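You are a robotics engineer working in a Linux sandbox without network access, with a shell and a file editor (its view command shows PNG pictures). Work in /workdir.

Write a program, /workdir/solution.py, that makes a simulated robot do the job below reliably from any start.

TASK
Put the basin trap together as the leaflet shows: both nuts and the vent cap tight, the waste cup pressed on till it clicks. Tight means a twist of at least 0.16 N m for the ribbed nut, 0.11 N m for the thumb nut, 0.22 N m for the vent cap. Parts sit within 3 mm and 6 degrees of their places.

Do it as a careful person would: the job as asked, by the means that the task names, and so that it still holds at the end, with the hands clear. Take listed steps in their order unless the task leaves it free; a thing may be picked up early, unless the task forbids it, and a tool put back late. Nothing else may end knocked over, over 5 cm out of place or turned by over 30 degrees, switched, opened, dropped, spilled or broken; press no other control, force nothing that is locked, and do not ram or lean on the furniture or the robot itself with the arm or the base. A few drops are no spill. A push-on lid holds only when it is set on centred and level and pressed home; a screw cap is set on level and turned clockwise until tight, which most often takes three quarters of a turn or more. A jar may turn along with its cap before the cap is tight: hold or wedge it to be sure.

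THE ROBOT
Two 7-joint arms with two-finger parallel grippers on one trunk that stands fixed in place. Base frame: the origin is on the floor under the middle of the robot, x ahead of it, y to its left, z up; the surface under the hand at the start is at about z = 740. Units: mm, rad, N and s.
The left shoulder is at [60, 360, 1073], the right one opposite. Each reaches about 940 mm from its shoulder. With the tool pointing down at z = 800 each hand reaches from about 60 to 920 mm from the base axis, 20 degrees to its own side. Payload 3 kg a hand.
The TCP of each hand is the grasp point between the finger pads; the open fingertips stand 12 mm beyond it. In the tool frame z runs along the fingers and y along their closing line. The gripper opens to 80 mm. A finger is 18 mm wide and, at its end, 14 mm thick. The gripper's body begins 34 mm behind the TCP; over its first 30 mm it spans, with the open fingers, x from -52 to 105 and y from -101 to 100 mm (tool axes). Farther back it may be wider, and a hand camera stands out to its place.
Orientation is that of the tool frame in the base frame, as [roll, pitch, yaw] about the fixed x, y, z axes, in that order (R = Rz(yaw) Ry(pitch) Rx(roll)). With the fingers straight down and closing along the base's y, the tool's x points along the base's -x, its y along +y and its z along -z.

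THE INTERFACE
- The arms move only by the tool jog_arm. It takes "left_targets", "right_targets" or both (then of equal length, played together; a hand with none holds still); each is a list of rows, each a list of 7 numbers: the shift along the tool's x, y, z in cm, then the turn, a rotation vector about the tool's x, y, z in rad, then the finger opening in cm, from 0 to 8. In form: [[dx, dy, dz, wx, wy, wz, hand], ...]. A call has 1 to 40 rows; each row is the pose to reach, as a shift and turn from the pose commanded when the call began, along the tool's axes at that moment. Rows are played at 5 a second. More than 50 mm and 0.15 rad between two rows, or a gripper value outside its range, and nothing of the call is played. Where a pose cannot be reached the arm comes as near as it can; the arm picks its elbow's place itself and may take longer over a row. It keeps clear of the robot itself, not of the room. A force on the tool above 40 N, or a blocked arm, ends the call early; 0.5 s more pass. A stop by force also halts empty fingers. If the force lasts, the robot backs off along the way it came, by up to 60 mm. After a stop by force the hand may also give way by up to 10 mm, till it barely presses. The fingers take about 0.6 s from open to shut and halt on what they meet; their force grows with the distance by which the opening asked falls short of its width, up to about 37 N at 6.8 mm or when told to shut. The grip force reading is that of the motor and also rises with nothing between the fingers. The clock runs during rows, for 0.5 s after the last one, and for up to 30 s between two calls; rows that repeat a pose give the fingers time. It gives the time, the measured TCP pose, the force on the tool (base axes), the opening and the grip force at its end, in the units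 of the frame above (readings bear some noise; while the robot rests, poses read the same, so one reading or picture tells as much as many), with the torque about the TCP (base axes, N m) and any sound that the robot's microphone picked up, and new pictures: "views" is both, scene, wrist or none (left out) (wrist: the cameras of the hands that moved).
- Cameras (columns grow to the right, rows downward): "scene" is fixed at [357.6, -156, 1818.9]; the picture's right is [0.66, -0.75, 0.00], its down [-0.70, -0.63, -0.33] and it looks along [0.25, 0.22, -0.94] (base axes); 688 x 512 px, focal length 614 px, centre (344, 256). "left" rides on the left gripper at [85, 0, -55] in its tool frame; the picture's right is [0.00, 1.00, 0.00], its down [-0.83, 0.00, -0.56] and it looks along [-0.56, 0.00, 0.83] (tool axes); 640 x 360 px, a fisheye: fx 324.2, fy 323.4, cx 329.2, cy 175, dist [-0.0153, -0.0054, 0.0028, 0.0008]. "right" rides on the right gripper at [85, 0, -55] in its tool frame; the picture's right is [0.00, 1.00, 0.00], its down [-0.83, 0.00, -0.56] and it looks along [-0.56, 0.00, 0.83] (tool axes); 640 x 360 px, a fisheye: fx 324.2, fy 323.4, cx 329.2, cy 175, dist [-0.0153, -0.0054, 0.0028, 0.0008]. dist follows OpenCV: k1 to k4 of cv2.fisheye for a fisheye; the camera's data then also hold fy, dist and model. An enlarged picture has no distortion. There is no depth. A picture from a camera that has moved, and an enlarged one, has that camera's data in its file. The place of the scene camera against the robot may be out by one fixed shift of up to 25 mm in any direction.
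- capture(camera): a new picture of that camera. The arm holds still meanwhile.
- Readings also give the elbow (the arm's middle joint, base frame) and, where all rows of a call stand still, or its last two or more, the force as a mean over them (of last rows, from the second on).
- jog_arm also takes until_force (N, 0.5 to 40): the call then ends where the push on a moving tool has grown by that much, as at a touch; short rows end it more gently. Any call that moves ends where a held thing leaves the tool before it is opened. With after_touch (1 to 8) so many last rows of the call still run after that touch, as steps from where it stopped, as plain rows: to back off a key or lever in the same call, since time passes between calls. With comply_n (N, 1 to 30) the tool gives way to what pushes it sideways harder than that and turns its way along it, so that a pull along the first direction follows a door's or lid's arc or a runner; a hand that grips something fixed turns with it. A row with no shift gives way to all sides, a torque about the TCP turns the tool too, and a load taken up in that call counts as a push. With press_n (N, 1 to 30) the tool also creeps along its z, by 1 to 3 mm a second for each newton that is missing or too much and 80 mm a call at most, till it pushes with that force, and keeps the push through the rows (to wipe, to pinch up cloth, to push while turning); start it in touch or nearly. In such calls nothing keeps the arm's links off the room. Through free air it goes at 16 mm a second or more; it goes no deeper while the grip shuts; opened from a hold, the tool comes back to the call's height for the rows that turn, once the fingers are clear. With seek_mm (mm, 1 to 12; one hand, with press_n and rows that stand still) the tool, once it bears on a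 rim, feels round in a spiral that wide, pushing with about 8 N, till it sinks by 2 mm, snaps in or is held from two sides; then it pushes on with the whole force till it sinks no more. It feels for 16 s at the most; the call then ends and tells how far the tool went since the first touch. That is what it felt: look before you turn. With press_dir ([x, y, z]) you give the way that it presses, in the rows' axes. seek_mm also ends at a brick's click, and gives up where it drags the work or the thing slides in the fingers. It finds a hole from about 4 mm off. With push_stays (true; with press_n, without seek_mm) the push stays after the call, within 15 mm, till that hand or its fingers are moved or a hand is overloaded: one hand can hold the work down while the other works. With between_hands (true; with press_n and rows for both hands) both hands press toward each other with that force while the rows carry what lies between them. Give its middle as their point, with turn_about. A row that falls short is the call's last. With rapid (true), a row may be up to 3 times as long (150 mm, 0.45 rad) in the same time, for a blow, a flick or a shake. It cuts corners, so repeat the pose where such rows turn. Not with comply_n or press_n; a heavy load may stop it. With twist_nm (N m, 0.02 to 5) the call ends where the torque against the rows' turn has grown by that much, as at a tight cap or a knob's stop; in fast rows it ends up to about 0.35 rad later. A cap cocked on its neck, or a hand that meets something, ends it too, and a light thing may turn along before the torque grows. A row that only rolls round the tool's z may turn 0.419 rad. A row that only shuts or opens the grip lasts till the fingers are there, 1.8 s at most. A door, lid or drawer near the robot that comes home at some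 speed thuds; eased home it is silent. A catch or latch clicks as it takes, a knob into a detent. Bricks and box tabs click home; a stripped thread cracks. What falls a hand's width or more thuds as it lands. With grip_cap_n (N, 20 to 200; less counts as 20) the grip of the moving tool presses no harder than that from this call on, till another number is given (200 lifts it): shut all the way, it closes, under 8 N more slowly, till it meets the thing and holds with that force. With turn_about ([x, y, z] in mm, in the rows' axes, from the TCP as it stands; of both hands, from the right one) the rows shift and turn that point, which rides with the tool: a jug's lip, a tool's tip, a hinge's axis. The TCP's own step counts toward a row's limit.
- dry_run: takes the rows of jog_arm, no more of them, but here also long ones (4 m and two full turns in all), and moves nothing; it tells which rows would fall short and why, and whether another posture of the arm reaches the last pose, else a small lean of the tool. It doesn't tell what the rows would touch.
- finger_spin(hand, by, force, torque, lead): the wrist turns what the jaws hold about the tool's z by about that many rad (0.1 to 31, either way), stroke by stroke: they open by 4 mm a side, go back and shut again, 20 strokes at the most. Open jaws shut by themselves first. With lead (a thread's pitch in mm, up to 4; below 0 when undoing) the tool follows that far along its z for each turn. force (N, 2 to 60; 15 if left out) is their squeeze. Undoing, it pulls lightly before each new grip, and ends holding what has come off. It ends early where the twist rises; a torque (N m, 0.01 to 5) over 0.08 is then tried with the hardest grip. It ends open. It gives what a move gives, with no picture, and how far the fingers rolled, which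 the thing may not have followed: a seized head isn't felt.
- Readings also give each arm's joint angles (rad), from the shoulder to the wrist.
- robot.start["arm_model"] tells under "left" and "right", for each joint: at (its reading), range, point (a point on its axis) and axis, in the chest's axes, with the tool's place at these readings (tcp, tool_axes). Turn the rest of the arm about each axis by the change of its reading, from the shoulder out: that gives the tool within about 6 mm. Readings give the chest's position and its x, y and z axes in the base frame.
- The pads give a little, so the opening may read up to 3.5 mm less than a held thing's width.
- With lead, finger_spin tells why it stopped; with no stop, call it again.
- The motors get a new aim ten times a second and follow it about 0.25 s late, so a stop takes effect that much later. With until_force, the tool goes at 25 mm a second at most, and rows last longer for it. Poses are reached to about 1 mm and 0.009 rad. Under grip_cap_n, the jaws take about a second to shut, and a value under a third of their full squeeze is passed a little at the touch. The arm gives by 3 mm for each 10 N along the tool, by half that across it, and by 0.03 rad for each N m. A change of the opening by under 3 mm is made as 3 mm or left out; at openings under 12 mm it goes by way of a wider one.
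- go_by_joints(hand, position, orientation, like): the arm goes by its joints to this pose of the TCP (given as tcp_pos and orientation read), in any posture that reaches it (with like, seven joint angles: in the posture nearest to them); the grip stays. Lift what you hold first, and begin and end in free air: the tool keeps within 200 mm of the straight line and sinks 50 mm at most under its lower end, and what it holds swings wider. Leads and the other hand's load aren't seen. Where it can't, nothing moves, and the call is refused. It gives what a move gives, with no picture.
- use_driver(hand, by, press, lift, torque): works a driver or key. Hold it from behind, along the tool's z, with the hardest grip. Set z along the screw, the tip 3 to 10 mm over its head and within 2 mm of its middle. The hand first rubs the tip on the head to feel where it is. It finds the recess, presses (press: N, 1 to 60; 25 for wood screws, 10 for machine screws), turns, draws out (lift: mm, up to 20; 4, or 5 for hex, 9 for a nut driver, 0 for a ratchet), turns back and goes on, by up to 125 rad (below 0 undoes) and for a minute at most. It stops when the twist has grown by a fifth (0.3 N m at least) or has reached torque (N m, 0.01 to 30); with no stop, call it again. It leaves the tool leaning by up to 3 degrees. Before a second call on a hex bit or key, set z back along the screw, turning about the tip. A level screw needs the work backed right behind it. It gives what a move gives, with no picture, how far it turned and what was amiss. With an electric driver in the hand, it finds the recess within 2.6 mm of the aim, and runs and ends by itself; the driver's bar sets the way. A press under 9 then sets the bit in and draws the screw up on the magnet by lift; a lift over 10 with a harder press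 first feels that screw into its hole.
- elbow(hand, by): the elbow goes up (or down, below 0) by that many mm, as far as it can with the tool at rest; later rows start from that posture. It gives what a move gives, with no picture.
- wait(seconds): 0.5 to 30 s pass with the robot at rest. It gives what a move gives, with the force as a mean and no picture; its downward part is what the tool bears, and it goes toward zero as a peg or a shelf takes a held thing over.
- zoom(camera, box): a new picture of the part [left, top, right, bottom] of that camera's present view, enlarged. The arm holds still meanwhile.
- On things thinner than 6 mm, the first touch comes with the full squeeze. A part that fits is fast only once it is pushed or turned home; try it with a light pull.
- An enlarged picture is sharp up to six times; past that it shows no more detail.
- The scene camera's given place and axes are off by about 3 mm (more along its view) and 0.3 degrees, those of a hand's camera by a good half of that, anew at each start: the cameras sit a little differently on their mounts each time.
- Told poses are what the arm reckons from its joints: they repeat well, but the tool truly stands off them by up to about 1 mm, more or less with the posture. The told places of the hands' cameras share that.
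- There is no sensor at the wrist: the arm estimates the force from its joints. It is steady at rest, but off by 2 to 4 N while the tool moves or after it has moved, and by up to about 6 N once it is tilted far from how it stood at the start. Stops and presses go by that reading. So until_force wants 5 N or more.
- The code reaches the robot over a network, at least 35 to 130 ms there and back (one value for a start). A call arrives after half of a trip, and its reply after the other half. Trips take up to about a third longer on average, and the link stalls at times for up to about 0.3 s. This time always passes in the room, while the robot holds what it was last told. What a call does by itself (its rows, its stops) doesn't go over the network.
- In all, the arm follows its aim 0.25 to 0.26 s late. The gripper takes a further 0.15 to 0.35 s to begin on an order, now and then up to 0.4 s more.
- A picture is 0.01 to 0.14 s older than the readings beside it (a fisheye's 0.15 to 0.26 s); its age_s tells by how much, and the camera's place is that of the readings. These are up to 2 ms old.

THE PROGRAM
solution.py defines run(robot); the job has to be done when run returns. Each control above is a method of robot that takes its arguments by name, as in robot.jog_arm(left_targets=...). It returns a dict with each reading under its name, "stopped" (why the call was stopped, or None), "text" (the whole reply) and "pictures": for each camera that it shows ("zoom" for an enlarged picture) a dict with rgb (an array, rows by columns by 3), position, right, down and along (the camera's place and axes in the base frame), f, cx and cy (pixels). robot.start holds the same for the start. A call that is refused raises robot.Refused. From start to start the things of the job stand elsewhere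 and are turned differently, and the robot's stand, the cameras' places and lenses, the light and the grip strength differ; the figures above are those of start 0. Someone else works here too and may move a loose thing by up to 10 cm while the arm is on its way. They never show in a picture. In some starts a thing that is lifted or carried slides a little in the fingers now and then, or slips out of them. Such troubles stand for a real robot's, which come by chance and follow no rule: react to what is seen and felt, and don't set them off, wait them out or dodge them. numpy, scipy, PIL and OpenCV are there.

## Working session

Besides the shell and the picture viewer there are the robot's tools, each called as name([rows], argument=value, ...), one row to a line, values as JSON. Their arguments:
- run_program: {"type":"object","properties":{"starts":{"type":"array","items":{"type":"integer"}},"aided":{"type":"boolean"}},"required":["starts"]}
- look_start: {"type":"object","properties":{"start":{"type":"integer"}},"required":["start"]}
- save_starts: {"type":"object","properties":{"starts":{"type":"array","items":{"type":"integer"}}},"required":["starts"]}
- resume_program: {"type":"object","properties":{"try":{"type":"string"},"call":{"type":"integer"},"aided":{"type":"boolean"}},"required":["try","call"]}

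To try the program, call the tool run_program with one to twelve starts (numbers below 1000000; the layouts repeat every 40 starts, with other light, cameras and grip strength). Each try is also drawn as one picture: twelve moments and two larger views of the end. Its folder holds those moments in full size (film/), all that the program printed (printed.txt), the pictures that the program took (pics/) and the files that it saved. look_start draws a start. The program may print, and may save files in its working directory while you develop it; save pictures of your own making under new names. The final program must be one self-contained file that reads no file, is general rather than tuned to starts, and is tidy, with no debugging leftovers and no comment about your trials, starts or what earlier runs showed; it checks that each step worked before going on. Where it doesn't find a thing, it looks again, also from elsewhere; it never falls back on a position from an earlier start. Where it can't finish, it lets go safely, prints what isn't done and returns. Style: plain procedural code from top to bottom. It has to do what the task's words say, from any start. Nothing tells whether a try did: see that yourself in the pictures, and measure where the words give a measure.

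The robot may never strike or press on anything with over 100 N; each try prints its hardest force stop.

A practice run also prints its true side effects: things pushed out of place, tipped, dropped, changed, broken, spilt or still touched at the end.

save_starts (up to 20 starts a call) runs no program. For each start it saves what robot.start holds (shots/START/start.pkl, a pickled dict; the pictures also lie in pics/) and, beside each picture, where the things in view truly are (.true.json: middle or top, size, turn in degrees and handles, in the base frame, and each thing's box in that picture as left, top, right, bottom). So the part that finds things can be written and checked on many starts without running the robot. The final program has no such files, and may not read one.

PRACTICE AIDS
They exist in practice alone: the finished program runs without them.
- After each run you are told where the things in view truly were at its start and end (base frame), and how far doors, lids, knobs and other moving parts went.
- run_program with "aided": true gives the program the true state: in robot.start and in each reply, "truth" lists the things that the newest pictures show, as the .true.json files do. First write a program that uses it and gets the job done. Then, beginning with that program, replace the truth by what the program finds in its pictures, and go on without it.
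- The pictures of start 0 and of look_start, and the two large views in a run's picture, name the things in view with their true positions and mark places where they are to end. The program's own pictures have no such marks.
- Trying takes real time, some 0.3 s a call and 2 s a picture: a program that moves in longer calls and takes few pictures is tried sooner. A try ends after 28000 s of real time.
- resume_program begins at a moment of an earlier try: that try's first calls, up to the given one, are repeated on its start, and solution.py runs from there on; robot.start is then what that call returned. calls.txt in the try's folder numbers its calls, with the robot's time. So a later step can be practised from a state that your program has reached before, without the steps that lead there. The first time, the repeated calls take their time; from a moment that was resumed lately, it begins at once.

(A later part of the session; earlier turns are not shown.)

```bash
cd /workdir; cat src/50_reach.py; cat src/60_look.py
```

```text
# ---------------------------------------------------------------- reach and clearance

def chain(hand, joints):
    """For rows of joint angles: the points and the directions of the joints' axes, and the tool's place and axes."""
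    model = ARMS[hand]['model']
    spin, shift = np.tile(np.eye(3), (len(joints), 1, 1)), np.zeros((len(joints), 3))
    points, directions = [], []
    for k in range(7):
        points.append(spin @ model['point'][k] + shift)
        directions.append(spin @ model['axis'][k])
        spin = turn(directions[k] * (joints[:, k] - model['at'][k])[:, None]) @ spin
        shift = points[k] - spin @ model['point'][k]
    return np.stack(points, 1), np.stack(directions, 1), spin @ model['tcp'] + shift, spin @ model['tool_axes'].T


def solve_joints(hand, ats, axes, joints):
    """Joint angles for tool poses, sought from the given ones, and how far each set stays from the joints' ends."""
    low, high = ARMS[hand]['model']['range'].T
    for damping in np.geomspace(100, 3, 30):
        points, directions, at, frames = chain(hand, joints)
        miss = np.c_[ats - at, 300 * Rotation.from_matrix(axes @ frames.transpose(0, 2, 1)).as_rotvec()]
        rates = np.concatenate([np.cross(directions, at[:, None] - points), 300 * directions], 2)
        step = rates @ np.linalg.solve(rates.transpose(0, 2, 1) @ rates + damping ** 2 * np.eye(6), miss[..., None])
        joints = np.clip(joints + np.clip(step[..., 0], -0.4, 0.4), low, high)
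    leeway = np.minimum(joints - low, high - joints).min(1)
    return joints, np.where(np.linalg.norm(miss, axis=1) < 0.5, leeway, -1)


def box_skin(x, y, z, step):
    """Points on the faces of a box."""
    sides = [np.linspace(a, b, int(np.ceil((b - a) / step)) + 1) for a, b in (x, y, z)]
    grid = np.stack(np.meshgrid(*sides), -1).reshape(-1, 3)
    return grid[((grid == grid.min(0)) | (grid == grid.max(0))).any(1)]


# The gripper's body, its camera and the last two links in the tool frame, and the lower half of a ball.
HAND = np.vstack([*[box_skin((-x, x), (-101, 101), (z, z), 11)
                    for x, z in zip(np.linspace(21, 30, 6), np.linspace(-33, -100, 6))],
                  box_skin((-52, -26), (-17, 17), (-90, -49), 12), box_skin((26, 76), (-14, 14), (-95, -60), 14),
                  [88, 0, -57] + box_skin((-13, 13), (-13, 13), (-13, 13), 9) @ turn([0, 0.59, 0]),
                  box_skin((-33, 33), (44, 92), (-157, -106), 16), box_skin((-12, 12), (-101, -44), (-150, -106), 16),
                  *[circle(45 if z > -160 else 49, z, 24) for z in range(-106, -300, -24)]])
BALL = np.vstack([circle(np.sin(a), -np.cos(a), int(3 + 22 * np.sin(a))) for a in np.arange(0.1, 1.6, 0.28)])
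# The forearm as balls: how far back from the wrist, how far toward the robot's middle, and the radius.
FOREARM = np.array([(0, -5, 58), (0, 40, 56), (0, 80, 56), (50, 85, 46), (95, 80, 40), (140, 70, 40), (190, 50, 46),
                    (240, 20, 58), (290, 0, 62), (340, 0, 64), (390, 0, 70)])
# The angle of the elbow at which the arm is longest.
STRAIGHT = 0.48


def tool_points(opening, holds=None):
    """Points all over the hand, its fingers and what they hold, in the tool frame."""
    gap = opening / 2
    finger = np.vstack([box_skin((-9, 9), (gap, gap + 15), (-12, 12), 5),
                        box_skin((-11, 11), (gap + 5, gap + 28), (-34, -22), 8)])
    load = [hull_points(holds['name'], holds['foot'], holds['axis'])] if holds else []
    return np.vstack([HAND, finger, finger * [1, -1, 1], *load])


def arm_points(hand, joints, tool):
    """Points all over the tool and under the forearm, for rows of joint angles."""
    points, directions, at, axes = chain(hand, joints)
    sign = np.sign(ARMS[hand]['shoulder'][1])
    middles = points[:, 4:5] + sign * FOREARM[:, :2] @ (directions[:, 4:6] * [[1], [-1]])
    balls = middles[:, :, None] + FOREARM[:, 2, None, None] * BALL
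    return np.concatenate([at[:, None] + tool @ axes.transpose(0, 2, 1), balls.reshape(len(joints), -1, 3)], 1)


def within_reach(hand, ats, axes):
    """Places of the tool, drawn in where the arm would be fully stretched, and how many mm it is short of that."""
    model = ARMS[hand]['model']
    shoulder, elbow, wrist = model['point'][[0, 3, 5]]
    offset, pointing = model['tool_axes'] @ (model['tcp'] - wrist), axes[..., 2]
    line = ats - offset[2] * pointing - shoulder
    line -= np.hypot(*offset[:2]) * unit(line - pointing * (line * pointing).sum(-1, keepdims=True))
    spare = np.linalg.norm(elbow - shoulder) + np.linalg.norm(wrist - elbow) - np.linalg.norm(line, axis=-1)
    return ats + unit(line * [1, 1, 0]) * 1.1 * np.minimum(spare - 3, 0)[..., None], spare


def elbow_up(hand, ats, axes):
    """The arm's usual posture for tool poses, and how far it stays from the joints' ends."""
    model = ARMS[hand]['model']
    roll = model['axis'][6] @ model['tool_axes'][2]
    seeds = np.tile([0, 0.5, 0, 1.7, 0, 0.94, 0], (len(ats), 1))
    seeds[:, 0] = bearing(hand, ats) * model['axis'][0][2]
    seeds[:, 6] = (bearing(hand, ats) - heading(hand, ats, axes)) * roll
    return solve_joints(hand, within_reach(hand, ats, axes)[0], axes, seeds)


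def cells_of(points):
    """The rows and columns of the grid that lie under these points."""
    cells = np.clip(np.round((points[..., :2] - GRID[0, 0]) / CELL), 0, np.array(GRID.shape[:2]) - 1).astype(np.int32)
    return cells[..., 0], cells[..., 1]


def heights(parts, skip=()):
    """The height of the fixtures and of these parts at each cell."""
    solids = [placed(name, box_corners(*block)) for name in FIXTURES if name not in skip for block in BLOCKS[name]]
    for name, (foot, axis) in parts.items():
        rims = hull_points(name, foot, axis).reshape(-1, 20, 3)
        solids += [] if name in skip else list(np.concatenate([rims, np.roll(rims, 1, 0)], 1))
    field = np.full(GRID.shape[:2], TABLE, np.float32)
    for points in sorted(solids, key=lambda solid: solid[:, 2].max()):
        cv2.fillConvexPoly(field, cv2.convexHull(np.stack(cells_of(points)[::-1], 1)), float(points[:, 2].max()))
    return field


def widened(field, margin):
    size = 2 * round(margin / CELL) + 1
    return cv2.dilate(field, cv2.getStructuringElement(cv2.MORPH_ELLIPSE, (size, size)))


def room(points, field, floor):
    """How many mm, up to 21, each set of points keeps from all that stands out of the floor; -1 if it meets something."""
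    cells, kept = cells_of(points), np.full(len(points), -1.0)
    for margin in (0, 3, 6, 9, 15, 21):
        tops = widened(field, margin)[cells]
        kept[(points[..., 2] >= np.where(tops > floor + 0.5, tops + min(margin, 9), floor)).all(1)] = margin
    return kept


def share_in_view(hand, ats, axes, points, field):
    """For each of these tool poses, the share of the points that the hand's camera sees over what stands about."""
    eyes = ats + axes @ ARMS[hand]['lens']['position']
    rays = points + (eyes[:, None, None] - points) * np.linspace(0.08, 0.8, 16)[:, None, None]
    return (rays[..., 2] > field[cells_of(rays)]).all(1).mean(1)


def other_hand(hand):
    return 'left' if hand == 'right' else 'right'


def resting_pose(hand):
    shoulder = ARMS[hand]['shoulder']
    return shoulder + [290, 70 * np.sign(shoulder[1]), 50], tool_axes(0)


def ease(hand, ats, axes, tool, field, floor, least_spare=4.0):
    """How well the arm stands at each of these tool poses; below 0 it can't, or it comes too near something."""
    (joints, leeway), spare = elbow_up(hand, ats, axes), within_reach(hand, ats, axes)[1]
    kept = room(arm_points(hand, joints, tool), field, floor)
    twist = np.abs(heading(hand, ats, axes) - easy_yaw(hand, ats))
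    merit = 10 + np.sqrt(np.clip(kept, 0, 15)) * 2 + np.sqrt(np.clip(spare, 0, 64)) - 0.4 * twist ** 2
    apart = np.linalg.norm((ats - resting_pose(other_hand(hand))[0])[:, :2], axis=1)
    return np.where((kept >= 3) & (spare > least_spare) & (leeway > 0.03) & (twist < 2.55) & (apart > 200), merit, -1)


Pose = namedtuple('Pose', 'hand at axes ease')


def easiest(poses):
    """The easiest of these poses; None if the arm can take none of them."""
    return max((pose for pose in poses if pose.ease >= 0), key=lambda pose: pose.ease, default=None)


def poses_over(hand, at, tool, field, floor, least_spare, aside=0.0):
    """The choices of holding the tool straight down at a place, or so far from it along the tool's y, all round."""
    frames = np.array([tool_axes(easy_yaw(hand, at) + yaw) for yaw in np.linspace(-2.2, 2.2, 23)])
    ats = at + aside * frames[..., 1]
    return [Pose(hand, *choice) for choice in zip(ats, frames, ease(hand, ats, frames, tool, field, floor, least_spare))]


def go_by_joints(robot, hand, at, axes, joints):
    """Takes a hand to a pose in the posture nearest to these joint angles. Tells whether the robot found a way."""
    position, orientation = (at - ARMS[hand]['bias']).tolist(), Rotation.from_matrix(axes).as_euler('xyz').tolist()
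    try:
        note(robot.go_by_joints(hand=hand, position=position, orientation=orientation, like=joints.tolist()))
    except robot.Refused:
        return False
    return True


def raise_elbow(robot, hand):
    """The elbow drifts sideways as the wrist turns. This brings it back up, where it is clear of the room."""
    joints = ARMS[hand]['joints']
    shoulder, elbow, wrist = chain(hand, joints[None])[0][0, [0, 3, 5]]
    drift = angle_between(unit(np.cross(wrist - shoulder, elbow - shoulder)), unit(np.cross(wrist - shoulder, UP)))
    if drift > 0.3 and joints[3] > STRAIGHT:
        note(robot.elbow(hand=hand, by=200))


def go_home(robot, hand):
    """Takes a hand that is high over the table to its own side by its joints. Tells whether the robot found a way."""
    at, axes = resting_pose(hand)
    joints = elbow_up(hand, at[None], axes[None])[0][0]
    return any(go_by_joints(robot, hand, at + shift, axes, joints) for shift in ([0, 0, 60], [100, 0, 60], [200, 0, 100]))


def regain_posture(robot, hand):
    """An arm that is stretched past straight, or wound up to the end of a joint, doesn't find back by itself."""
    arm, (low, high) = ARMS[hand], ARMS[hand]['model']['range'].T
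    if arm['joints'][3] < STRAIGHT:
        at, seed = arm['at'] + 25 * unit(arm['shoulder'] - arm['at']) + UP * 10, arm['joints'].copy()
        seed[3] = 2 * STRAIGHT
        go_by_joints(robot, hand, at, arm['axes'], solve_joints(hand, at[None], arm['axes'][None], seed[None])[0][0])
    elif np.minimum(arm['joints'] - low, high - arm['joints']).min() < 0.08:
        move(robot, hand, np.r_[arm['at'][:2], max(arm['at'][2], TABLE + 340)], step=15)
        go_home(robot, hand)


def unwind(robot, hand):
    """Rolls the tool back if its strokes have ended with the wrist at an end of its range."""
    arm, model = ARMS[hand], ARMS[hand]['model']
    wound = (arm['joints'][6] - model['range'][6].mean()) * (model['axis'][6] @ model['tool_axes'][2])
    if abs(wound) > 2.75:
        follow(robot, hand, [(arm['at'], arm['axes'] @ turn(-UP * roll)) for roll in np.linspace(0, wound, 23)])
        raise_elbow(robot, hand)


def park(robot, hand):
    """Takes a hand up and to its own side, with the arm in its usual posture."""
    at, axes = resting_pose(hand)
    joints = elbow_up(hand, at[None], axes[None])[0][0]
    if np.linalg.norm(ARMS[hand]['at'] - at) > 70:
        pass_over(robot, hand, at, axes)
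        if np.abs(ARMS[hand]['joints'] - joints).max() > 0.25:
            go_by_joints(robot, hand, at, axes, joints)


def travel(robot, hand, at, axes, opening=None):
    """Takes a hand to a pose, with the other one out of the way."""
    if 'steadies' not in ARMS[other_hand(hand)]:
        park(robot, other_hand(hand))
    pass_over(robot, hand, at, axes, opening)


def pass_over(robot, hand, at, axes, opening=None):
    """Takes a hand to a pose, or as near as it reaches, along a path that rises over whatever stands between.

    A part is carried no higher than need be."""
    arm = ARMS[hand]
    poses = [(arm['at'], arm['axes'])] + poses_between(hand, (arm['at'], arm['axes']), (at, axes), 25)
    ats, frames = (np.array(column) for column in zip(*poses))
    tool = np.vstack([tool_points(width, arm['holds']) for width in {arm['width'], opening or arm['width']}])
    if arm['holds']:
        ats[1:-1, 2] = ats[:, 2].min()
        tool = np.vstack([tool, arm['holds']['as taken']])
    points = arm_points(hand, elbow_up(hand, ats, frames)[0], tool)
    levels = ats[:, 2] + np.maximum(widened(heights(PARTS), 27)[cells_of(points)] + 15 - points[..., 2], 0).max(1)
    index = np.arange(len(levels))
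    levels = (levels - 36 * np.maximum(np.abs(index[:, None] - index) - 1, 0)).max(1)
    ats[:, 2] = np.minimum(np.maximum.accumulate(levels), np.maximum.accumulate(levels[::-1])[::-1])
    path = list(zip(within_reach(hand, ats, frames)[0], frames))
    at = within_reach(hand, at, axes)[0]
    stopped = ats[0, 2] > arm['at'][2] + 2 and move(robot, hand, *path[0])
    arm['opening'] = arm['opening'] if opening is None else opening
    path = [(arm['at'], arm['axes']), *path[1:]]
    rows = [pose for start, end in zip(path, path[1:]) for pose in poses_between(hand, start, end, 45)] + path[-1:]
    stopped = stopped or follow(robot, hand, rows + poses_between(hand, path[-1], (at, axes), 15) + [(at, axes)] * 3)
    if stopped:
        regain_posture(robot, hand)
        raise Trouble(f'the {hand} hand did not get through: {stopped}')
    raise_elbow(robot, hand)


# ---------------------------------------------------------------- looking over the table

def look_at(robot, spots):
    """Wide views of these spots of the table, each by the hand on its side."""
    views = []
    for x, y in sorted(spots, key=lambda spot: (spot[1] < 0, spot)):
        hand = 'right' if y < 0 else 'left'
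        arm = ARMS[hand]
        offset = np.array([max(x - 50, 340), np.clip(y, -560, 600)]) - arm['shoulder'][:2]
        at = np.r_[arm['shoulder'][:2] + offset * min(1, 700 / np.linalg.norm(offset)), 1100]
        travel(robot, hand, at, tool_axes(0, np.arctan2(x - at[0] + 60, 450) - 0.59), 80)
        picture = robot.capture(camera=hand)['pictures'][hand]
        arm.setdefault('table tint', table_tint(picture['rgb']))
        picture = dict(picture, position=picture['position'] + arm['axes'] @ arm['lens_shift'] + arm['bias'])
        views.append(as_view(picture, arm['at'], arm['axes'], arm['width']))
    return views


def table_spots(rows, columns):
    """Spots of the table, given from the trap."""
    middle = FIXTURES['trap'][0]
    return [(middle[0] + x, middle[1] + y) for x in rows for y in columns]


def stays(views, name, found):
    """Tells whether a part is still at its place: it is found there, or its colour shows there and no other part fits."""
    foot, axis = PARTS[name]
    gaps = {other: np.linalg.norm((found[other][0] - middle_of(name, foot, axis))[:2]) for other in found}
    if min(gaps.values(), default=99) < 30:
        return gaps.get(name, 99) < 12
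    colour = widened(from_above(views, LOOKS[name], TABLE + 18), 6)
    return colour[cells_of(hull_points(name, foot, axis))].mean() > 0.4


def note_parts(views):
    """Brings the places of the loose parts up to date with what these views show. Those that have moved are in doubt."""
    for view in views:
        hide_fixtures(view)
    shown = from_above(views, COLOURS, TABLE) > 0.85
    names = [name for name in STEPS if name not in MOUNTED and (name not in PARTS or shown[cells_of(PARTS[name][0])])]
    found = find_parts(views, names)
    for name in names:
        if name in PARTS and not stays(views, name, found):
            LAST_SEEN[name] = (found.get(name) or PARTS[name])[0]
        if name in found and (name in LAST_SEEN or name not in PARTS):
            PARTS[name] = found[name][:2]


def survey(robot):
    """Finds the trap, the board, the leaflet and the parts."""
    views = []
    for spots in ([(x, y) for x in (550, 770) for y in (-170, 170)],
                  [(x, y) for x in (430, 660, 900) for y in (-330, 0, 330)]):
        views += look_at(robot, spots)
        middle, yaw, fit = find_fixture(views, 'trap', True)
        if fit > 0.35:
            break
    else:
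        raise Trouble('the trap is not to be seen')
    FIXTURES['trap'] = middle, yaw
    distance = np.linalg.norm(GRID - middle[:2], axis=-1)
    for rows, columns in (((-90, 130), (-400, 450)), ((-170, 40, 250), (-300, 0, 300, 560))):
        views += look_at(robot, table_spots(rows, columns))
        FIXTURES['trap'] = find_fixture(views, 'trap', distance < 40)[:2]
        FIXTURES['board'] = find_fixture(views, 'board', distance > 150)[:2]
        FIXTURES['leaflet'] = find_fixture(views, 'leaflet', (GRID[..., 0] > middle[0] + 120) & (distance < 550))[:2]
        PARTS.clear()
        note_parts(views)
        if all(name in PARTS for name in STEPS):
            break
    BARE[:] = from_above(views, ['table'], TABLE) > 0.6
    for name in STEPS:
        if name not in PARTS:
            LAST_SEEN[name] = middle
    PARTS['inlet'], PARTS['vent'] = ((rim, UP) for rim in placed('trap', [(0, 45, 125), (0, -45, 145)]))


def calibrate(robot, hand):
    """Finds how a hand's camera sits on its mount, by looking at one thing from three sides."""
    arm = ARMS[hand]
    for name in sorted(PARTS, key=lambda name: (name in STEPS, np.linalg.norm(PARTS[name][0] - arm['shoulder']))):
        foot = PARTS[name][0]
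        at = foot + UP * (HEIGHT[name] + 55)
        frames = np.array([tool_axes(easy_yaw(hand, at) + yaw) for yaw in (1.7, 0, -1.7)])
        if name in RINGS or ease(hand, np.tile(at, (3, 1)), frames, tool_points(80), heights(PARTS), TABLE).min() < 0:
            continue
        sights = []
        for axes in frames:
            travel(robot, hand, at, axes, 80)
            sights.append((arm['axes'], measure(robot, hand, name, foot, sideways=9, depth=7, above=-10)))
        rows = np.vstack([np.c_[np.eye(2), -axes[:2, :2]] for axes, fit in sights])
        seen = np.array([fit.foot for axes, fit in sights])
        answer = np.linalg.lstsq(rows, seen[:, :2].ravel(), rcond=None)[0]
        if min(fit.share for axes, fit in sights) > 0.7 and np.abs(rows @ answer - seen[:, :2].ravel()).max() < 0.7:
            arm['lens_shift'] = np.r_[answer[2:], seen[:, 2].mean() - foot[2]]
            return
    raise Trouble(f'the {hand} camera could not be set right')


def viewpoints(name, foot, axis=UP):
    """The easiest pose of each hand over a place from which it sees a part there, the easier one first."""
    at, field = middle_of(name, foot, axis), heights(PARTS)
    at[2] = max(hull_points(name, foot, axis)[:, 2].max() + 45, widened(field, 30)[cells_of(at)] - 15)
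    poses = [easiest(poses_over(hand, at, tool_points(80), field, TABLE, -20)) for hand in ARMS]
    return {pose.hand: pose for pose in sorted(filter(None, poses), key=lambda pose: -pose.ease)}


def measure_necks(robot):
    """Measures the necks with each hand that gets over them, and makes the hands agree on where they are."""
    measured = []
    for hand, arm in ARMS.items():
        for neck in sorted(('inlet', 'vent'), key=lambda neck: neck not in measured):
            pose = viewpoints(neck, PARTS[neck][0]).get(hand)
            if not pose or (neck in measured and arm['bias'].any()):
                continue
            travel(robot, hand, pose.at, pose.axes, 80)
            fit = measure(robot, hand, neck, PARTS[neck][0], sideways=9, depth=2)
            if fit.share < 0.7:
                raise Trouble(f'the {TITLE[neck]} is not where it seemed to be')
            off = (fit.foot - PARTS[neck][0]) * [1, 1, 0]
            if neck in measured:
                arm.update(bias=-off, at=arm['at'] - off, aim=arm['aim'] - off)
            else:
                PARTS[neck] = PARTS[neck][0] + off, UP
                measured.append(neck)
    if len(measured) < 2:
        raise Trouble('the trap is out of reach')
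    middle, across = (PARTS['inlet'][0] + PARTS['vent'][0]) / 2, PARTS['inlet'][0] - PARTS['vent'][0]
    FIXTURES['trap'] = np.r_[middle[:2], TABLE], np.arctan2(-across[0], across[1])
```

```bash
cd /workdir; cat src/80_mount.py; cat src/65_search.py
```

```text
# ---------------------------------------------------------------- putting together

def home_of(name):
    return PARTS[STEPS[name].neck][0] + UP * STEPS[name].home


def sits(name):
    """Tells whether a part is on its neck as far as the hand brings it. The gasket need only lie round the stud."""
    (foot, axis), step = PARTS[name], STEPS[name]
    off, tilt = foot - PARTS[step.neck][0], tilt_of(axis)
    if name == 'gasket':
        return np.hypot(*off[:2]) < BORE[name]
    low = off[2] + RADIUS[name] * np.sin(tilt) < step.set_on + 3
    return np.hypot(*off[:2]) < 4.5 and (tilt < 0.3 or name in RINGS) and low


def set_on(robot, hand, name):
    """Lowers the part that a hand holds onto its neck, as far as it goes without force, and lets go of it."""
    arm, step, hook = ARMS[hand], STEPS[name], HOOK.get(name, 0)
    rim, guide = PARTS[step.neck][0], PARTS[step.guide][0]
    aim = np.r_[guide[:2], rim[2] + step.clear]
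    axes = max(over_neck(hand, name, PARTS, -np.sign(arm['holds']['foot'][1])), key=lambda pose: pose.ease).axes
    far = unit(axes @ arm['holds']['foot'] * [1, 1, 0]) * (hook > 0)
    wanted = unit(UP + far * hook)
    axes = swing(axes @ arm['holds']['axis'], wanted) @ axes
    travel(robot, hand, aim + UP * 40 - axes @ arm['holds']['foot'], axes)
    for nudge in ((0, 0, 0), (0, 0, 0), (1.2, 0, 0), (-1.2, 0, 0), (0, 1.2, 0), (0, -1.2, 0)):
        check_load(robot, hand)
        if angle_between(load_pose(hand)[1], wanted) > 0.04:
            axes = swing(load_pose(hand)[1], wanted) @ arm['axes']
            if tilt_of(-axes[:, 2]) > 0.35:
                raise Trouble(f'the {TITLE[name]} has tipped in the fingers')
            move(robot, hand, aim + UP * 40 - axes @ arm['holds']['foot'], axes, rest=3)
        fit = measure(robot, hand, step.guide, guide, depth=0.3, above=HEIGHT[step.guide] - 25)
        if fit.share > 0.65:
            aim[:2] = fit.foot[:2]
        at = aim + axes @ (nudge - arm['holds']['foot'])
        move(robot, hand, at + UP * (3 + 20 * hook) + 2 * far, axes, step=10, rest=2)
        if hook:
            move(robot, hand, at + UP * 0.3 + 2 * far, axes, step=2, rest=1)
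            move(robot, hand, at + UP * 0.3 - 0.5 * far, axes, rest=1)
        move(robot, hand, at + UP * (step.set_on - step.clear - 2) - 0.5 * far, axes, step=4, until_force=6)
        if load_pose(hand)[0][2] < rim[2] + step.set_on + 1.8:
            break
        move(robot, hand, at + UP * 40, axes, step=10, rest=3)
    else:
        raise Trouble(f'the {TITLE[name]} does not go on')
    if hook:
        back, tip = swing(wanted, unit(UP + far * hook / 4)), arm['at'] + axes[:, 2] * FINGERTIP + 3 * far
        move(robot, hand, tip + back @ (arm['at'] - tip) - UP * 0.5, back @ axes, rest=1)
    if name in ('nut', 'cap'):
        spin(robot, hand, name, 3, lead=THREADS[name][1])
    let_go(robot, hand, 35)
    PARTS[name] = np.r_[aim[:2], rim[2] + step.set_on], UP


def press_down(robot, hand, name, yaw, opening, face, force):
    """Presses with both fingertips on a part's face, which lies so far over its foot."""
    step = STEPS[name]
    at = np.r_[PARTS[step.guide][0][:2], home_of(name)[2] + face + FINGERTIP]
    over, axes = at + UP * (step.clear - step.home + HEIGHT[name] - face + 8), tool_axes(easy_yaw(hand, at) + yaw)
    travel(robot, hand, over, axes)
    move(robot, hand, over, axes, opening, rest=4)
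    move(robot, hand, at - UP * (1 + 0.6 * force), axes, step=3, until_force=force)
    move(robot, hand, over, axes, step=10)


def centre_gasket(robot, hand):
    """Closes the jaws round the cup's flange from two directions, which brings the gasket to the middle.

    If it hangs far over the flange, it is first taken lightly by its outside and lifted there."""
    foot, axis = PARTS['gasket']
    at = np.r_[PARTS['cup'][0][:2], home_of('gasket')[2] + FINGERTIP - 2]
    off = (middle_of('gasket', foot, axis) - at) * [1, 1, 0]
    yaw = (np.arctan2(off[1], off[0]) - easy_yaw(hand, at) + np.pi / 2) % np.pi - np.pi / 2
    axes, aside = tool_axes(easy_yaw(hand, at) + yaw), at + 4.5 * unit(off)
    travel(robot, hand, aside + off + UP * 45, axes, 80)
    if np.linalg.norm(off) > 7 and not move(robot, hand, aside + off, axes, step=5, rest=2, until_force=6):
        move(robot, hand, opening=2 * RADIUS['gasket'] - 4, rest=6, grip_cap_n=20)
        if not move(robot, hand, aside + UP * 12, axes, step=6, rest=1, until_force=8):
            move(robot, hand, aside + UP * 4, axes, step=2, until_force=6)
        move(robot, hand, opening=80, rest=5)
    for frame in (axes, turn(-UP * np.copysign(np.pi / 2, yaw)) @ axes):
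        if not move(robot, hand, at, frame, step=5, rest=1, until_force=8):
            move(robot, hand, at, frame, 2 * RADIUS['gasket'] + 1, rest=7)
            move(robot, hand, at, frame, 80, rest=4)
    move(robot, hand, ARMS[hand]['at'] + UP * 45, step=10)


def settle_ring(robot, hand, name):
    """Pushes down a ring that has jammed on its neck: from two directions, both slanting to the way it is tilted."""
    foot, axis = PARTS[name]
    first = (np.arctan2(axis[1], axis[0]) + np.pi / 4 - easy_yaw(hand, foot)) % (np.pi / 2)
    if name == 'gasket':
        centre_gasket(robot, hand)
    for yaw in (first - np.pi / 2, first):
        press_down(robot, hand, name, yaw, 2 * BORE[name] + 2, HEIGHT[name], 6)


def nearest_view(name):
    """The pose over a part's place for the hand that is nearer to it, of those that get there."""
    home = home_of(name)
    poses = viewpoints(name, home).values()
    if not poses:
        raise Trouble(f'no hand gets over the place of the {TITLE[name]}')
    return min(poses, key=lambda pose: np.linalg.norm(ARMS[pose.hand]['at'] - home))


def in_place(robot, name):
    """Tells whether a part sits where it belongs, and if so notes it as mounted."""
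    home, (hand, at, axes, _) = home_of(name), nearest_view(name)
    travel(robot, hand, at, axes, 80)
    picture = close_up(robot, hand, hull_points(name, home, UP, HEIGHT[name] - 35), 8)
    fits = [fit_part(picture, name, home, UP, 5, 5, tilt, HEIGHT[name] - 35, stack_under(name, home)) for tilt in (0, 0.15)]
    fit = max(fits, key=lambda fit: fit.support)
    top = home + UP * HEIGHT[name]
    sight = unit(fit.foot + fit.axis * HEIGHT[name] - picture['position'])
    seen = picture['position'] + sight * (top[2] - picture['position'][2]) / sight[2]
    found = fit.share > 0.62 and fit.support > 0 and colour_share(picture, ARMS[hand]['table tint'], name, fit) > 0.3
    good = found and np.linalg.norm(seen - top) < 2.6 and abs(fit.foot[2] - home[2]) < 4 and tilt_of(fit.axis) < 0.07
    if good:
        PARTS[name] = seen - UP * HEIGHT[name], UP
        MOUNTED.append(name)
    return good


def spin(robot, hand, name, by, **lead):
    """Turns a part clockwise by so many rad, or till the twist is well over what counts as tight. Tells whether it is."""
    reply = note(robot.finger_spin(hand=hand, by=by, force=25, torque=THREADS[name][0], **lead))
    ARMS[hand].update(holds=None, opening=max(ARMS[hand]['width'], open_for(name)))
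    unwind(robot, hand)
    return 'twist' in (reply['stopped'] or '')


def screw_tight(robot, hand, name):
    """Screws down a part that sits on its thread. The pipe keeps the palm from following the ribbed nut down.

    A stretched arm feels touches that aren't there, so it has three goes at getting down."""
    arm, foot = ARMS[hand], PARTS[name][0]
    axes = tool_axes(easy_yaw(hand, foot))
    at = grip_place(name, foot, UP, axes) - UP * 8 * (name == 'nut')
    over = np.r_[at[:2], PARTS[STEPS[name].neck][0][2] + max(STEPS[name].clear + 8, STEPS[name].set_on + HEIGHT[name]) + 22]
    travel(robot, hand, over, axes, open_for(name))
    if not all(move(robot, hand, at + UP * 9, axes, step=4, until_force=6) for _ in range(3)):
        move(robot, hand, at, axes, step=1.5, rest=2, until_force=5)
    move(robot, hand, opening=0, rest=4, grip_cap_n=200)
    lead = {} if name == 'nut' else {'lead': THREADS[name][1]}
    tight = abs(arm['width'] - GRIP[name][1]) < 3 and any(spin(robot, hand, name, 20, **lead) for _ in range(9))
    move(robot, hand, opening=max(arm['width'], open_for(name)), rest=3)
    move(robot, hand, over, step=10)
    if not tight:
        raise forget(name)


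def side_holds(hand, other):
    """Ways for a hand to come at the waste cup from the side while the other one works over it: path, axes and joints.

    They are sought from postures picked at random, so another call may find more."""
    cup = PARTS['cup'][0] + UP * 17.5
    frames = np.repeat([tool_axes(yaw, lean) for lean in (1.5, 1.3) for yaw in np.radians(np.arange(-120, 25, 6))], 40, 0)
    low, high = ARMS[hand]['model']['range'].T
    joints = CHANCE.uniform(low + 0.3, high - 0.3, (len(frames), 7))
    over = cup[None] + UP * 55, tool_axes(easy_yaw(other, cup))[None]
    working = arm_points(other, elbow_up(other, *over)[0], np.zeros((0, 3)))[0, ::20] + UP * 30
    field, merit, path = heights(PARTS, neck_and_parts('cup')), 0.7 + frames[:, 2, 2], []
    for back, up in ((2, 0), (70, 0), (70, 90), (70, 180), (70, 250)):
        ats = cup - back * frames[..., 2] + UP * up
        joints, leeway = solve_joints(hand, ats, frames, joints)
        kept = room(arm_points(hand, joints, tool_points(60)), field, TABLE)
        merit = np.minimum(merit, np.minimum(leeway, 0.1 + kept / 20 - (kept < 3)))
        if not path:
            links = chain(hand, joints)[0]
            links = links[:, 3:4] + np.linspace(0, 1, 5)[:, None] * (links[:, 4:5] - links[:, 3:4])
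            merit = np.minimum(merit, np.linalg.norm(links[:, :, None] - working, axis=3).min((1, 2)) / 150 - 0.8)
            merit = np.minimum(merit, links[:, 0, 1] * np.sign(ARMS[hand]['shoulder'][1]) / 300 - 0.4)
        good = merit > 0.1
        frames, joints, merit, path = frames[good], joints[good], merit[good], [each[good] for each in path + [ats]]
        if not good.any():
            return []
    near = np.linalg.norm(joints - ARMS[hand]['joints'], axis=1)
    return [([ats[k] for ats in path], frames[k], joints[k]) for k in np.argsort(0.03 * near - merit)[:6]]


def share_out_hands():
    """The hand that is to turn the thumb nut, the one that is to hold the waste cup, and some ways for it to do so."""
    for hand, holder in (('right', 'left'), ('left', 'right')):
        ways = []
        for _ in range(10 if easiest(over_neck(hand, 'thumb', PARTS)) else 0):
            ways += side_holds(holder, hand)
            if len(ways) > 3:
                break
        if ways:
            return hand, holder, ways
    raise Trouble('the waste cup can not be held')


def hold_cup(robot, hand, ways):
    """Takes the waste cup from the side, so that it can't turn."""
    arm = ARMS[hand]
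    for path, axes, joints in ways:
        if go_by_joints(robot, hand, path[-1], axes, joints):
            break
    else:
        raise Trouble(f'the {hand} hand finds no way to the waste cup')
    arm['steadies'] = path, axes
    stopped = move(robot, hand, path[1], axes, 62, step=20, rest=2)
    stopped = stopped or move(robot, hand, path[0], axes, step=5, rest=2, until_force=8)
    if np.linalg.norm(arm['at'] - path[0]) > 3:
        raise Trouble(f'the {hand} hand does not get at the waste cup ({stopped or "out of reach"})')
    move(robot, hand, path[0], axes, 0, rest=5, grip_cap_n=200)
    if abs(arm['width'] - 40) > 3:
        raise Trouble(f'the {hand} hand has no hold on the waste cup')


def leave_cup(robot, hand):
    arm = ARMS[hand]
    path, axes = arm.pop('steadies')
    move(robot, hand, opening=62, rest=5)
    move(robot, hand, np.r_[path[1][:2], max(arm['at'][2], path[1][2])], axes, step=10)
    move(robot, hand, path[-1], axes, step=20)
    if not go_home(robot, hand):
        raise Trouble(f'the {hand} hand finds no way back')


def screw_thumb_nut(robot):
    """The cup and its pipe turn freely, so one hand holds the cup while the other turns the nut."""
    hand, holder, ways = share_out_hands()
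    for each in ARMS:
        park(robot, each)
    try:
        hold_cup(robot, holder, ways)
        screw_tight(robot, hand, 'thumb')
    finally:
        park(robot, hand)
        if 'steadies' in ARMS[holder]:
            leave_cup(robot, holder)


def finish(robot, name):
    """Screws or presses home a part that sits on its neck, if it needs that. Tells whether it is then in its place."""
    hand = nearest_view(name).hand
    if name == 'thumb':
        screw_thumb_nut(robot)
    elif name in THREADS:
        screw_tight(robot, hand, name)
    elif name == 'cup':
        for force in (30, 36, 40):
            if not CLICKS:
                press_down(robot, hand, name, 0, 43.5, 39.2, force)
    return (name != 'cup' or CLICKS) and in_place(robot, name)


def mount(robot, name):
    """Does one step of the leaflet, or what is left of it."""
    if name in LAST_SEEN:
        search(robot, name)
    if sits(name):
        if name in RINGS:
            settle_ring(robot, nearest_view(name).hand, name)
        if finish(robot, name):
            return
        LAST_SEEN[name] = PARTS[name][0]
    grip = get_at(robot, name, {})
    take(robot, name, grip)
    CLICKS.clear()
    set_on(robot, grip.hand, name)
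    if not finish(robot, name):
        raise forget(name)


def make_handy(robot, name):
    """Moves a part that could not be taken from straight above once those before it are mounted."""
    get_at(robot, name, {other: (home_of(other), UP) for other in steps_before(name)})


def persist(robot, tries, job, *args):
    """Does a job with empty hands, trying again after a trouble. Tells whether it got done."""
    for _ in range(tries):
        try:
            clear_away(robot)
            job(robot, *args)
            return True
        except (Trouble, robot.Refused) as trouble:
            print(f'Trouble: {trouble}.')
    return False


def run(robot):
    read_start(robot)
    if (persist(robot, 3, survey) and all(persist(robot, 3, calibrate, hand) for hand in ARMS)
            and persist(robot, 3, measure_necks)):
        for name in STEPS:
            if name not in LAST_SEEN:
                persist(robot, 3, make_handy, name)
        for name in STEPS:
            if not persist(robot, 8, mount, name):
                break
    for hand in ARMS:
        persist(robot, 2, park, hand)
    left = [TITLE[name] for name in STEPS if name not in MOUNTED]
    print('Not mounted: ' + ', '.join(left) if left else 'The trap is put together.')
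# ---------------------------------------------------------------- looking for a part that has gone astray

def forget(name):
    """Notes that a part isn't where it was thought to be, and gives the trouble to raise."""
    foot, axis = PARTS.pop(name)
    LAST_SEEN[name] = middle_of(name, foot, axis)
    return Trouble(f'the {TITLE[name]} is not where it should be')


def look_alikes(name, fit, eye):
    """The two poses of a ring that show much the same outline from one place."""
    middle = middle_of(name, fit.foot, fit.axis)
    sight = unit(eye - middle)
    return [(middle - axis * HEIGHT[name] / 2, axis) for axis in (fit.axis, 2 * sight * (sight @ fit.axis) - fit.axis)]


def examine(robot, hand, name, guesses):
    """The fit that a close picture bears out best, starting from these guesses at a part's foot and axis; None if none."""
    picture = close_up(robot, hand, np.vstack([hull_points(name, *guess) for guess in guesses]), 12)
    fits = [fit_part(picture, name, foot, axis, 8, 5, tilt, -99, stack_under(name, foot))
            for foot, axis in guesses for tilt in ((0, 0.3) if level(axis) else (0.3,))]
    if name in RINGS and not on_neck(name, guesses[0][0]):
        fits += [fit_part(picture, name, foot, axis, 5, 12, 0.2, -99, stack_under(name, foot))
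                 for foot, axis in look_alikes(name, max(fits, key=lambda fit: fit.support), picture['position'])]
    for fit in sorted(fits, key=lambda fit: -fit.support):
        if (fit.share > 0.72 and hull_points(name, fit.foot, fit.axis)[:, 2].min() > TABLE - 5
                and colour_share(picture, ARMS[hand]['table tint'], name, fit) > 0.35):
            return fit


def found(name, fit):
    foot, axis = fit.foot, fit.axis
    if name in RINGS and axis[2] < 0:
        foot, axis = foot + axis * HEIGHT[name], -axis
    PARTS[name] = foot, axis
    LAST_SEEN.pop(name)


def find_on_neck(robot, name):
    """Looks for a part on its neck, from where it belongs up to where it may have caught."""
    step = STEPS[name]
    rim = PARTS[step.neck][0]
    guesses = [(rim + UP * z, UP) for z in np.arange(step.home, max(step.set_on, step.home) + 12, 8)]
    if name in RINGS:
        tilt, off, low = (0.15, 10, 0) if name == 'gasket' else (0.45, 1, 5)
        for towards in np.radians(np.arange(0, 360, 45)):
            guesses.append((rim + UP * (step.set_on - low) + off * leaning(np.pi / 2, towards), leaning(tilt, towards)))
    for pose in viewpoints(name, rim + UP * step.set_on).values():
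        travel(robot, pose.hand, pose.at, pose.axes, 80)
        fit = examine(robot, pose.hand, name, guesses)
        if fit:
            return fit


def best_view(name, foot, axis):
    """The pose from which a hand sees most of a loose part, from as near as may be; None if no hand gets over it."""
    points, field, poses = hull_points(name, foot, axis), heights(PARTS), []
    for hand in ARMS:
        for rise in (45, 85, 125, 165):
            at = np.r_[middle_of(name, foot, axis)[:2], points[:, 2].max() + rise]
            for pose in (pose for pose in poses_over(hand, at, tool_points(80), field, TABLE, -20) if pose.ease >= 0):
                share = share_in_view(hand, pose.at[None], pose.axes[None], points, field)[0]
                poses.append(pose._replace(ease=pose.ease + 30 * share + (165 - rise) / 10))
    return easiest(poses)


def find_on_table(robot, name, spots):
    """Looks for a part, standing or fallen, in wide views of these spots, and then closely where it seems to be."""
    views = look_at(robot, spots)
    note_parts(views)
    PARTS.pop(name, None)
    for poses in likely_poses(views, name)[:3]:
        guesses = [(foot, axis) for k, (foot, axis, fit) in enumerate(poses) if k < 3 or level(axis)]
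        guesses += [(laid(name, middle_of(name, foot, axis), -axis), -axis) for foot, axis in guesses if not level(axis)]
        pose = best_view(name, *guesses[0])
        if pose:
            travel(robot, pose.hand, pose.at, pose.axes, 80)
            fit = examine(robot, pose.hand, name, guesses)
            if fit:
                rests = laid(name, middle_of(name, fit.foot, fit.axis), fit.axis)
                return fit._replace(foot=rests) if abs(rests[2] - fit.foot[2]) < 3 else fit


def search(robot, name):
    """Looks for a part where it was last seen, then all over the table, each time from other places."""
    x, y = place = LAST_SEEN[name][:2]
    shift = CHANCE.uniform(-70, 70, 2)
    PARTS.pop(name, None)
    at_neck = np.linalg.norm(place - PARTS[STEPS[name].neck][0][:2]) < 60 and all(n in MOUNTED for n in steps_before(name))
    fit = (at_neck and find_on_neck(robot, name)
           or find_on_table(robot, name, [(x - 70, y - 70), (x - 70, y + 70), (x + 110, y)])
           or find_on_table(robot, name, table_spots(shift[0] + [-120, 110], shift[1] + [-500, -170, 170, 500])))
    if not fit:
        raise Trouble(f'the {TITLE[name]} is not to be seen')
    found(name, fit)
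```

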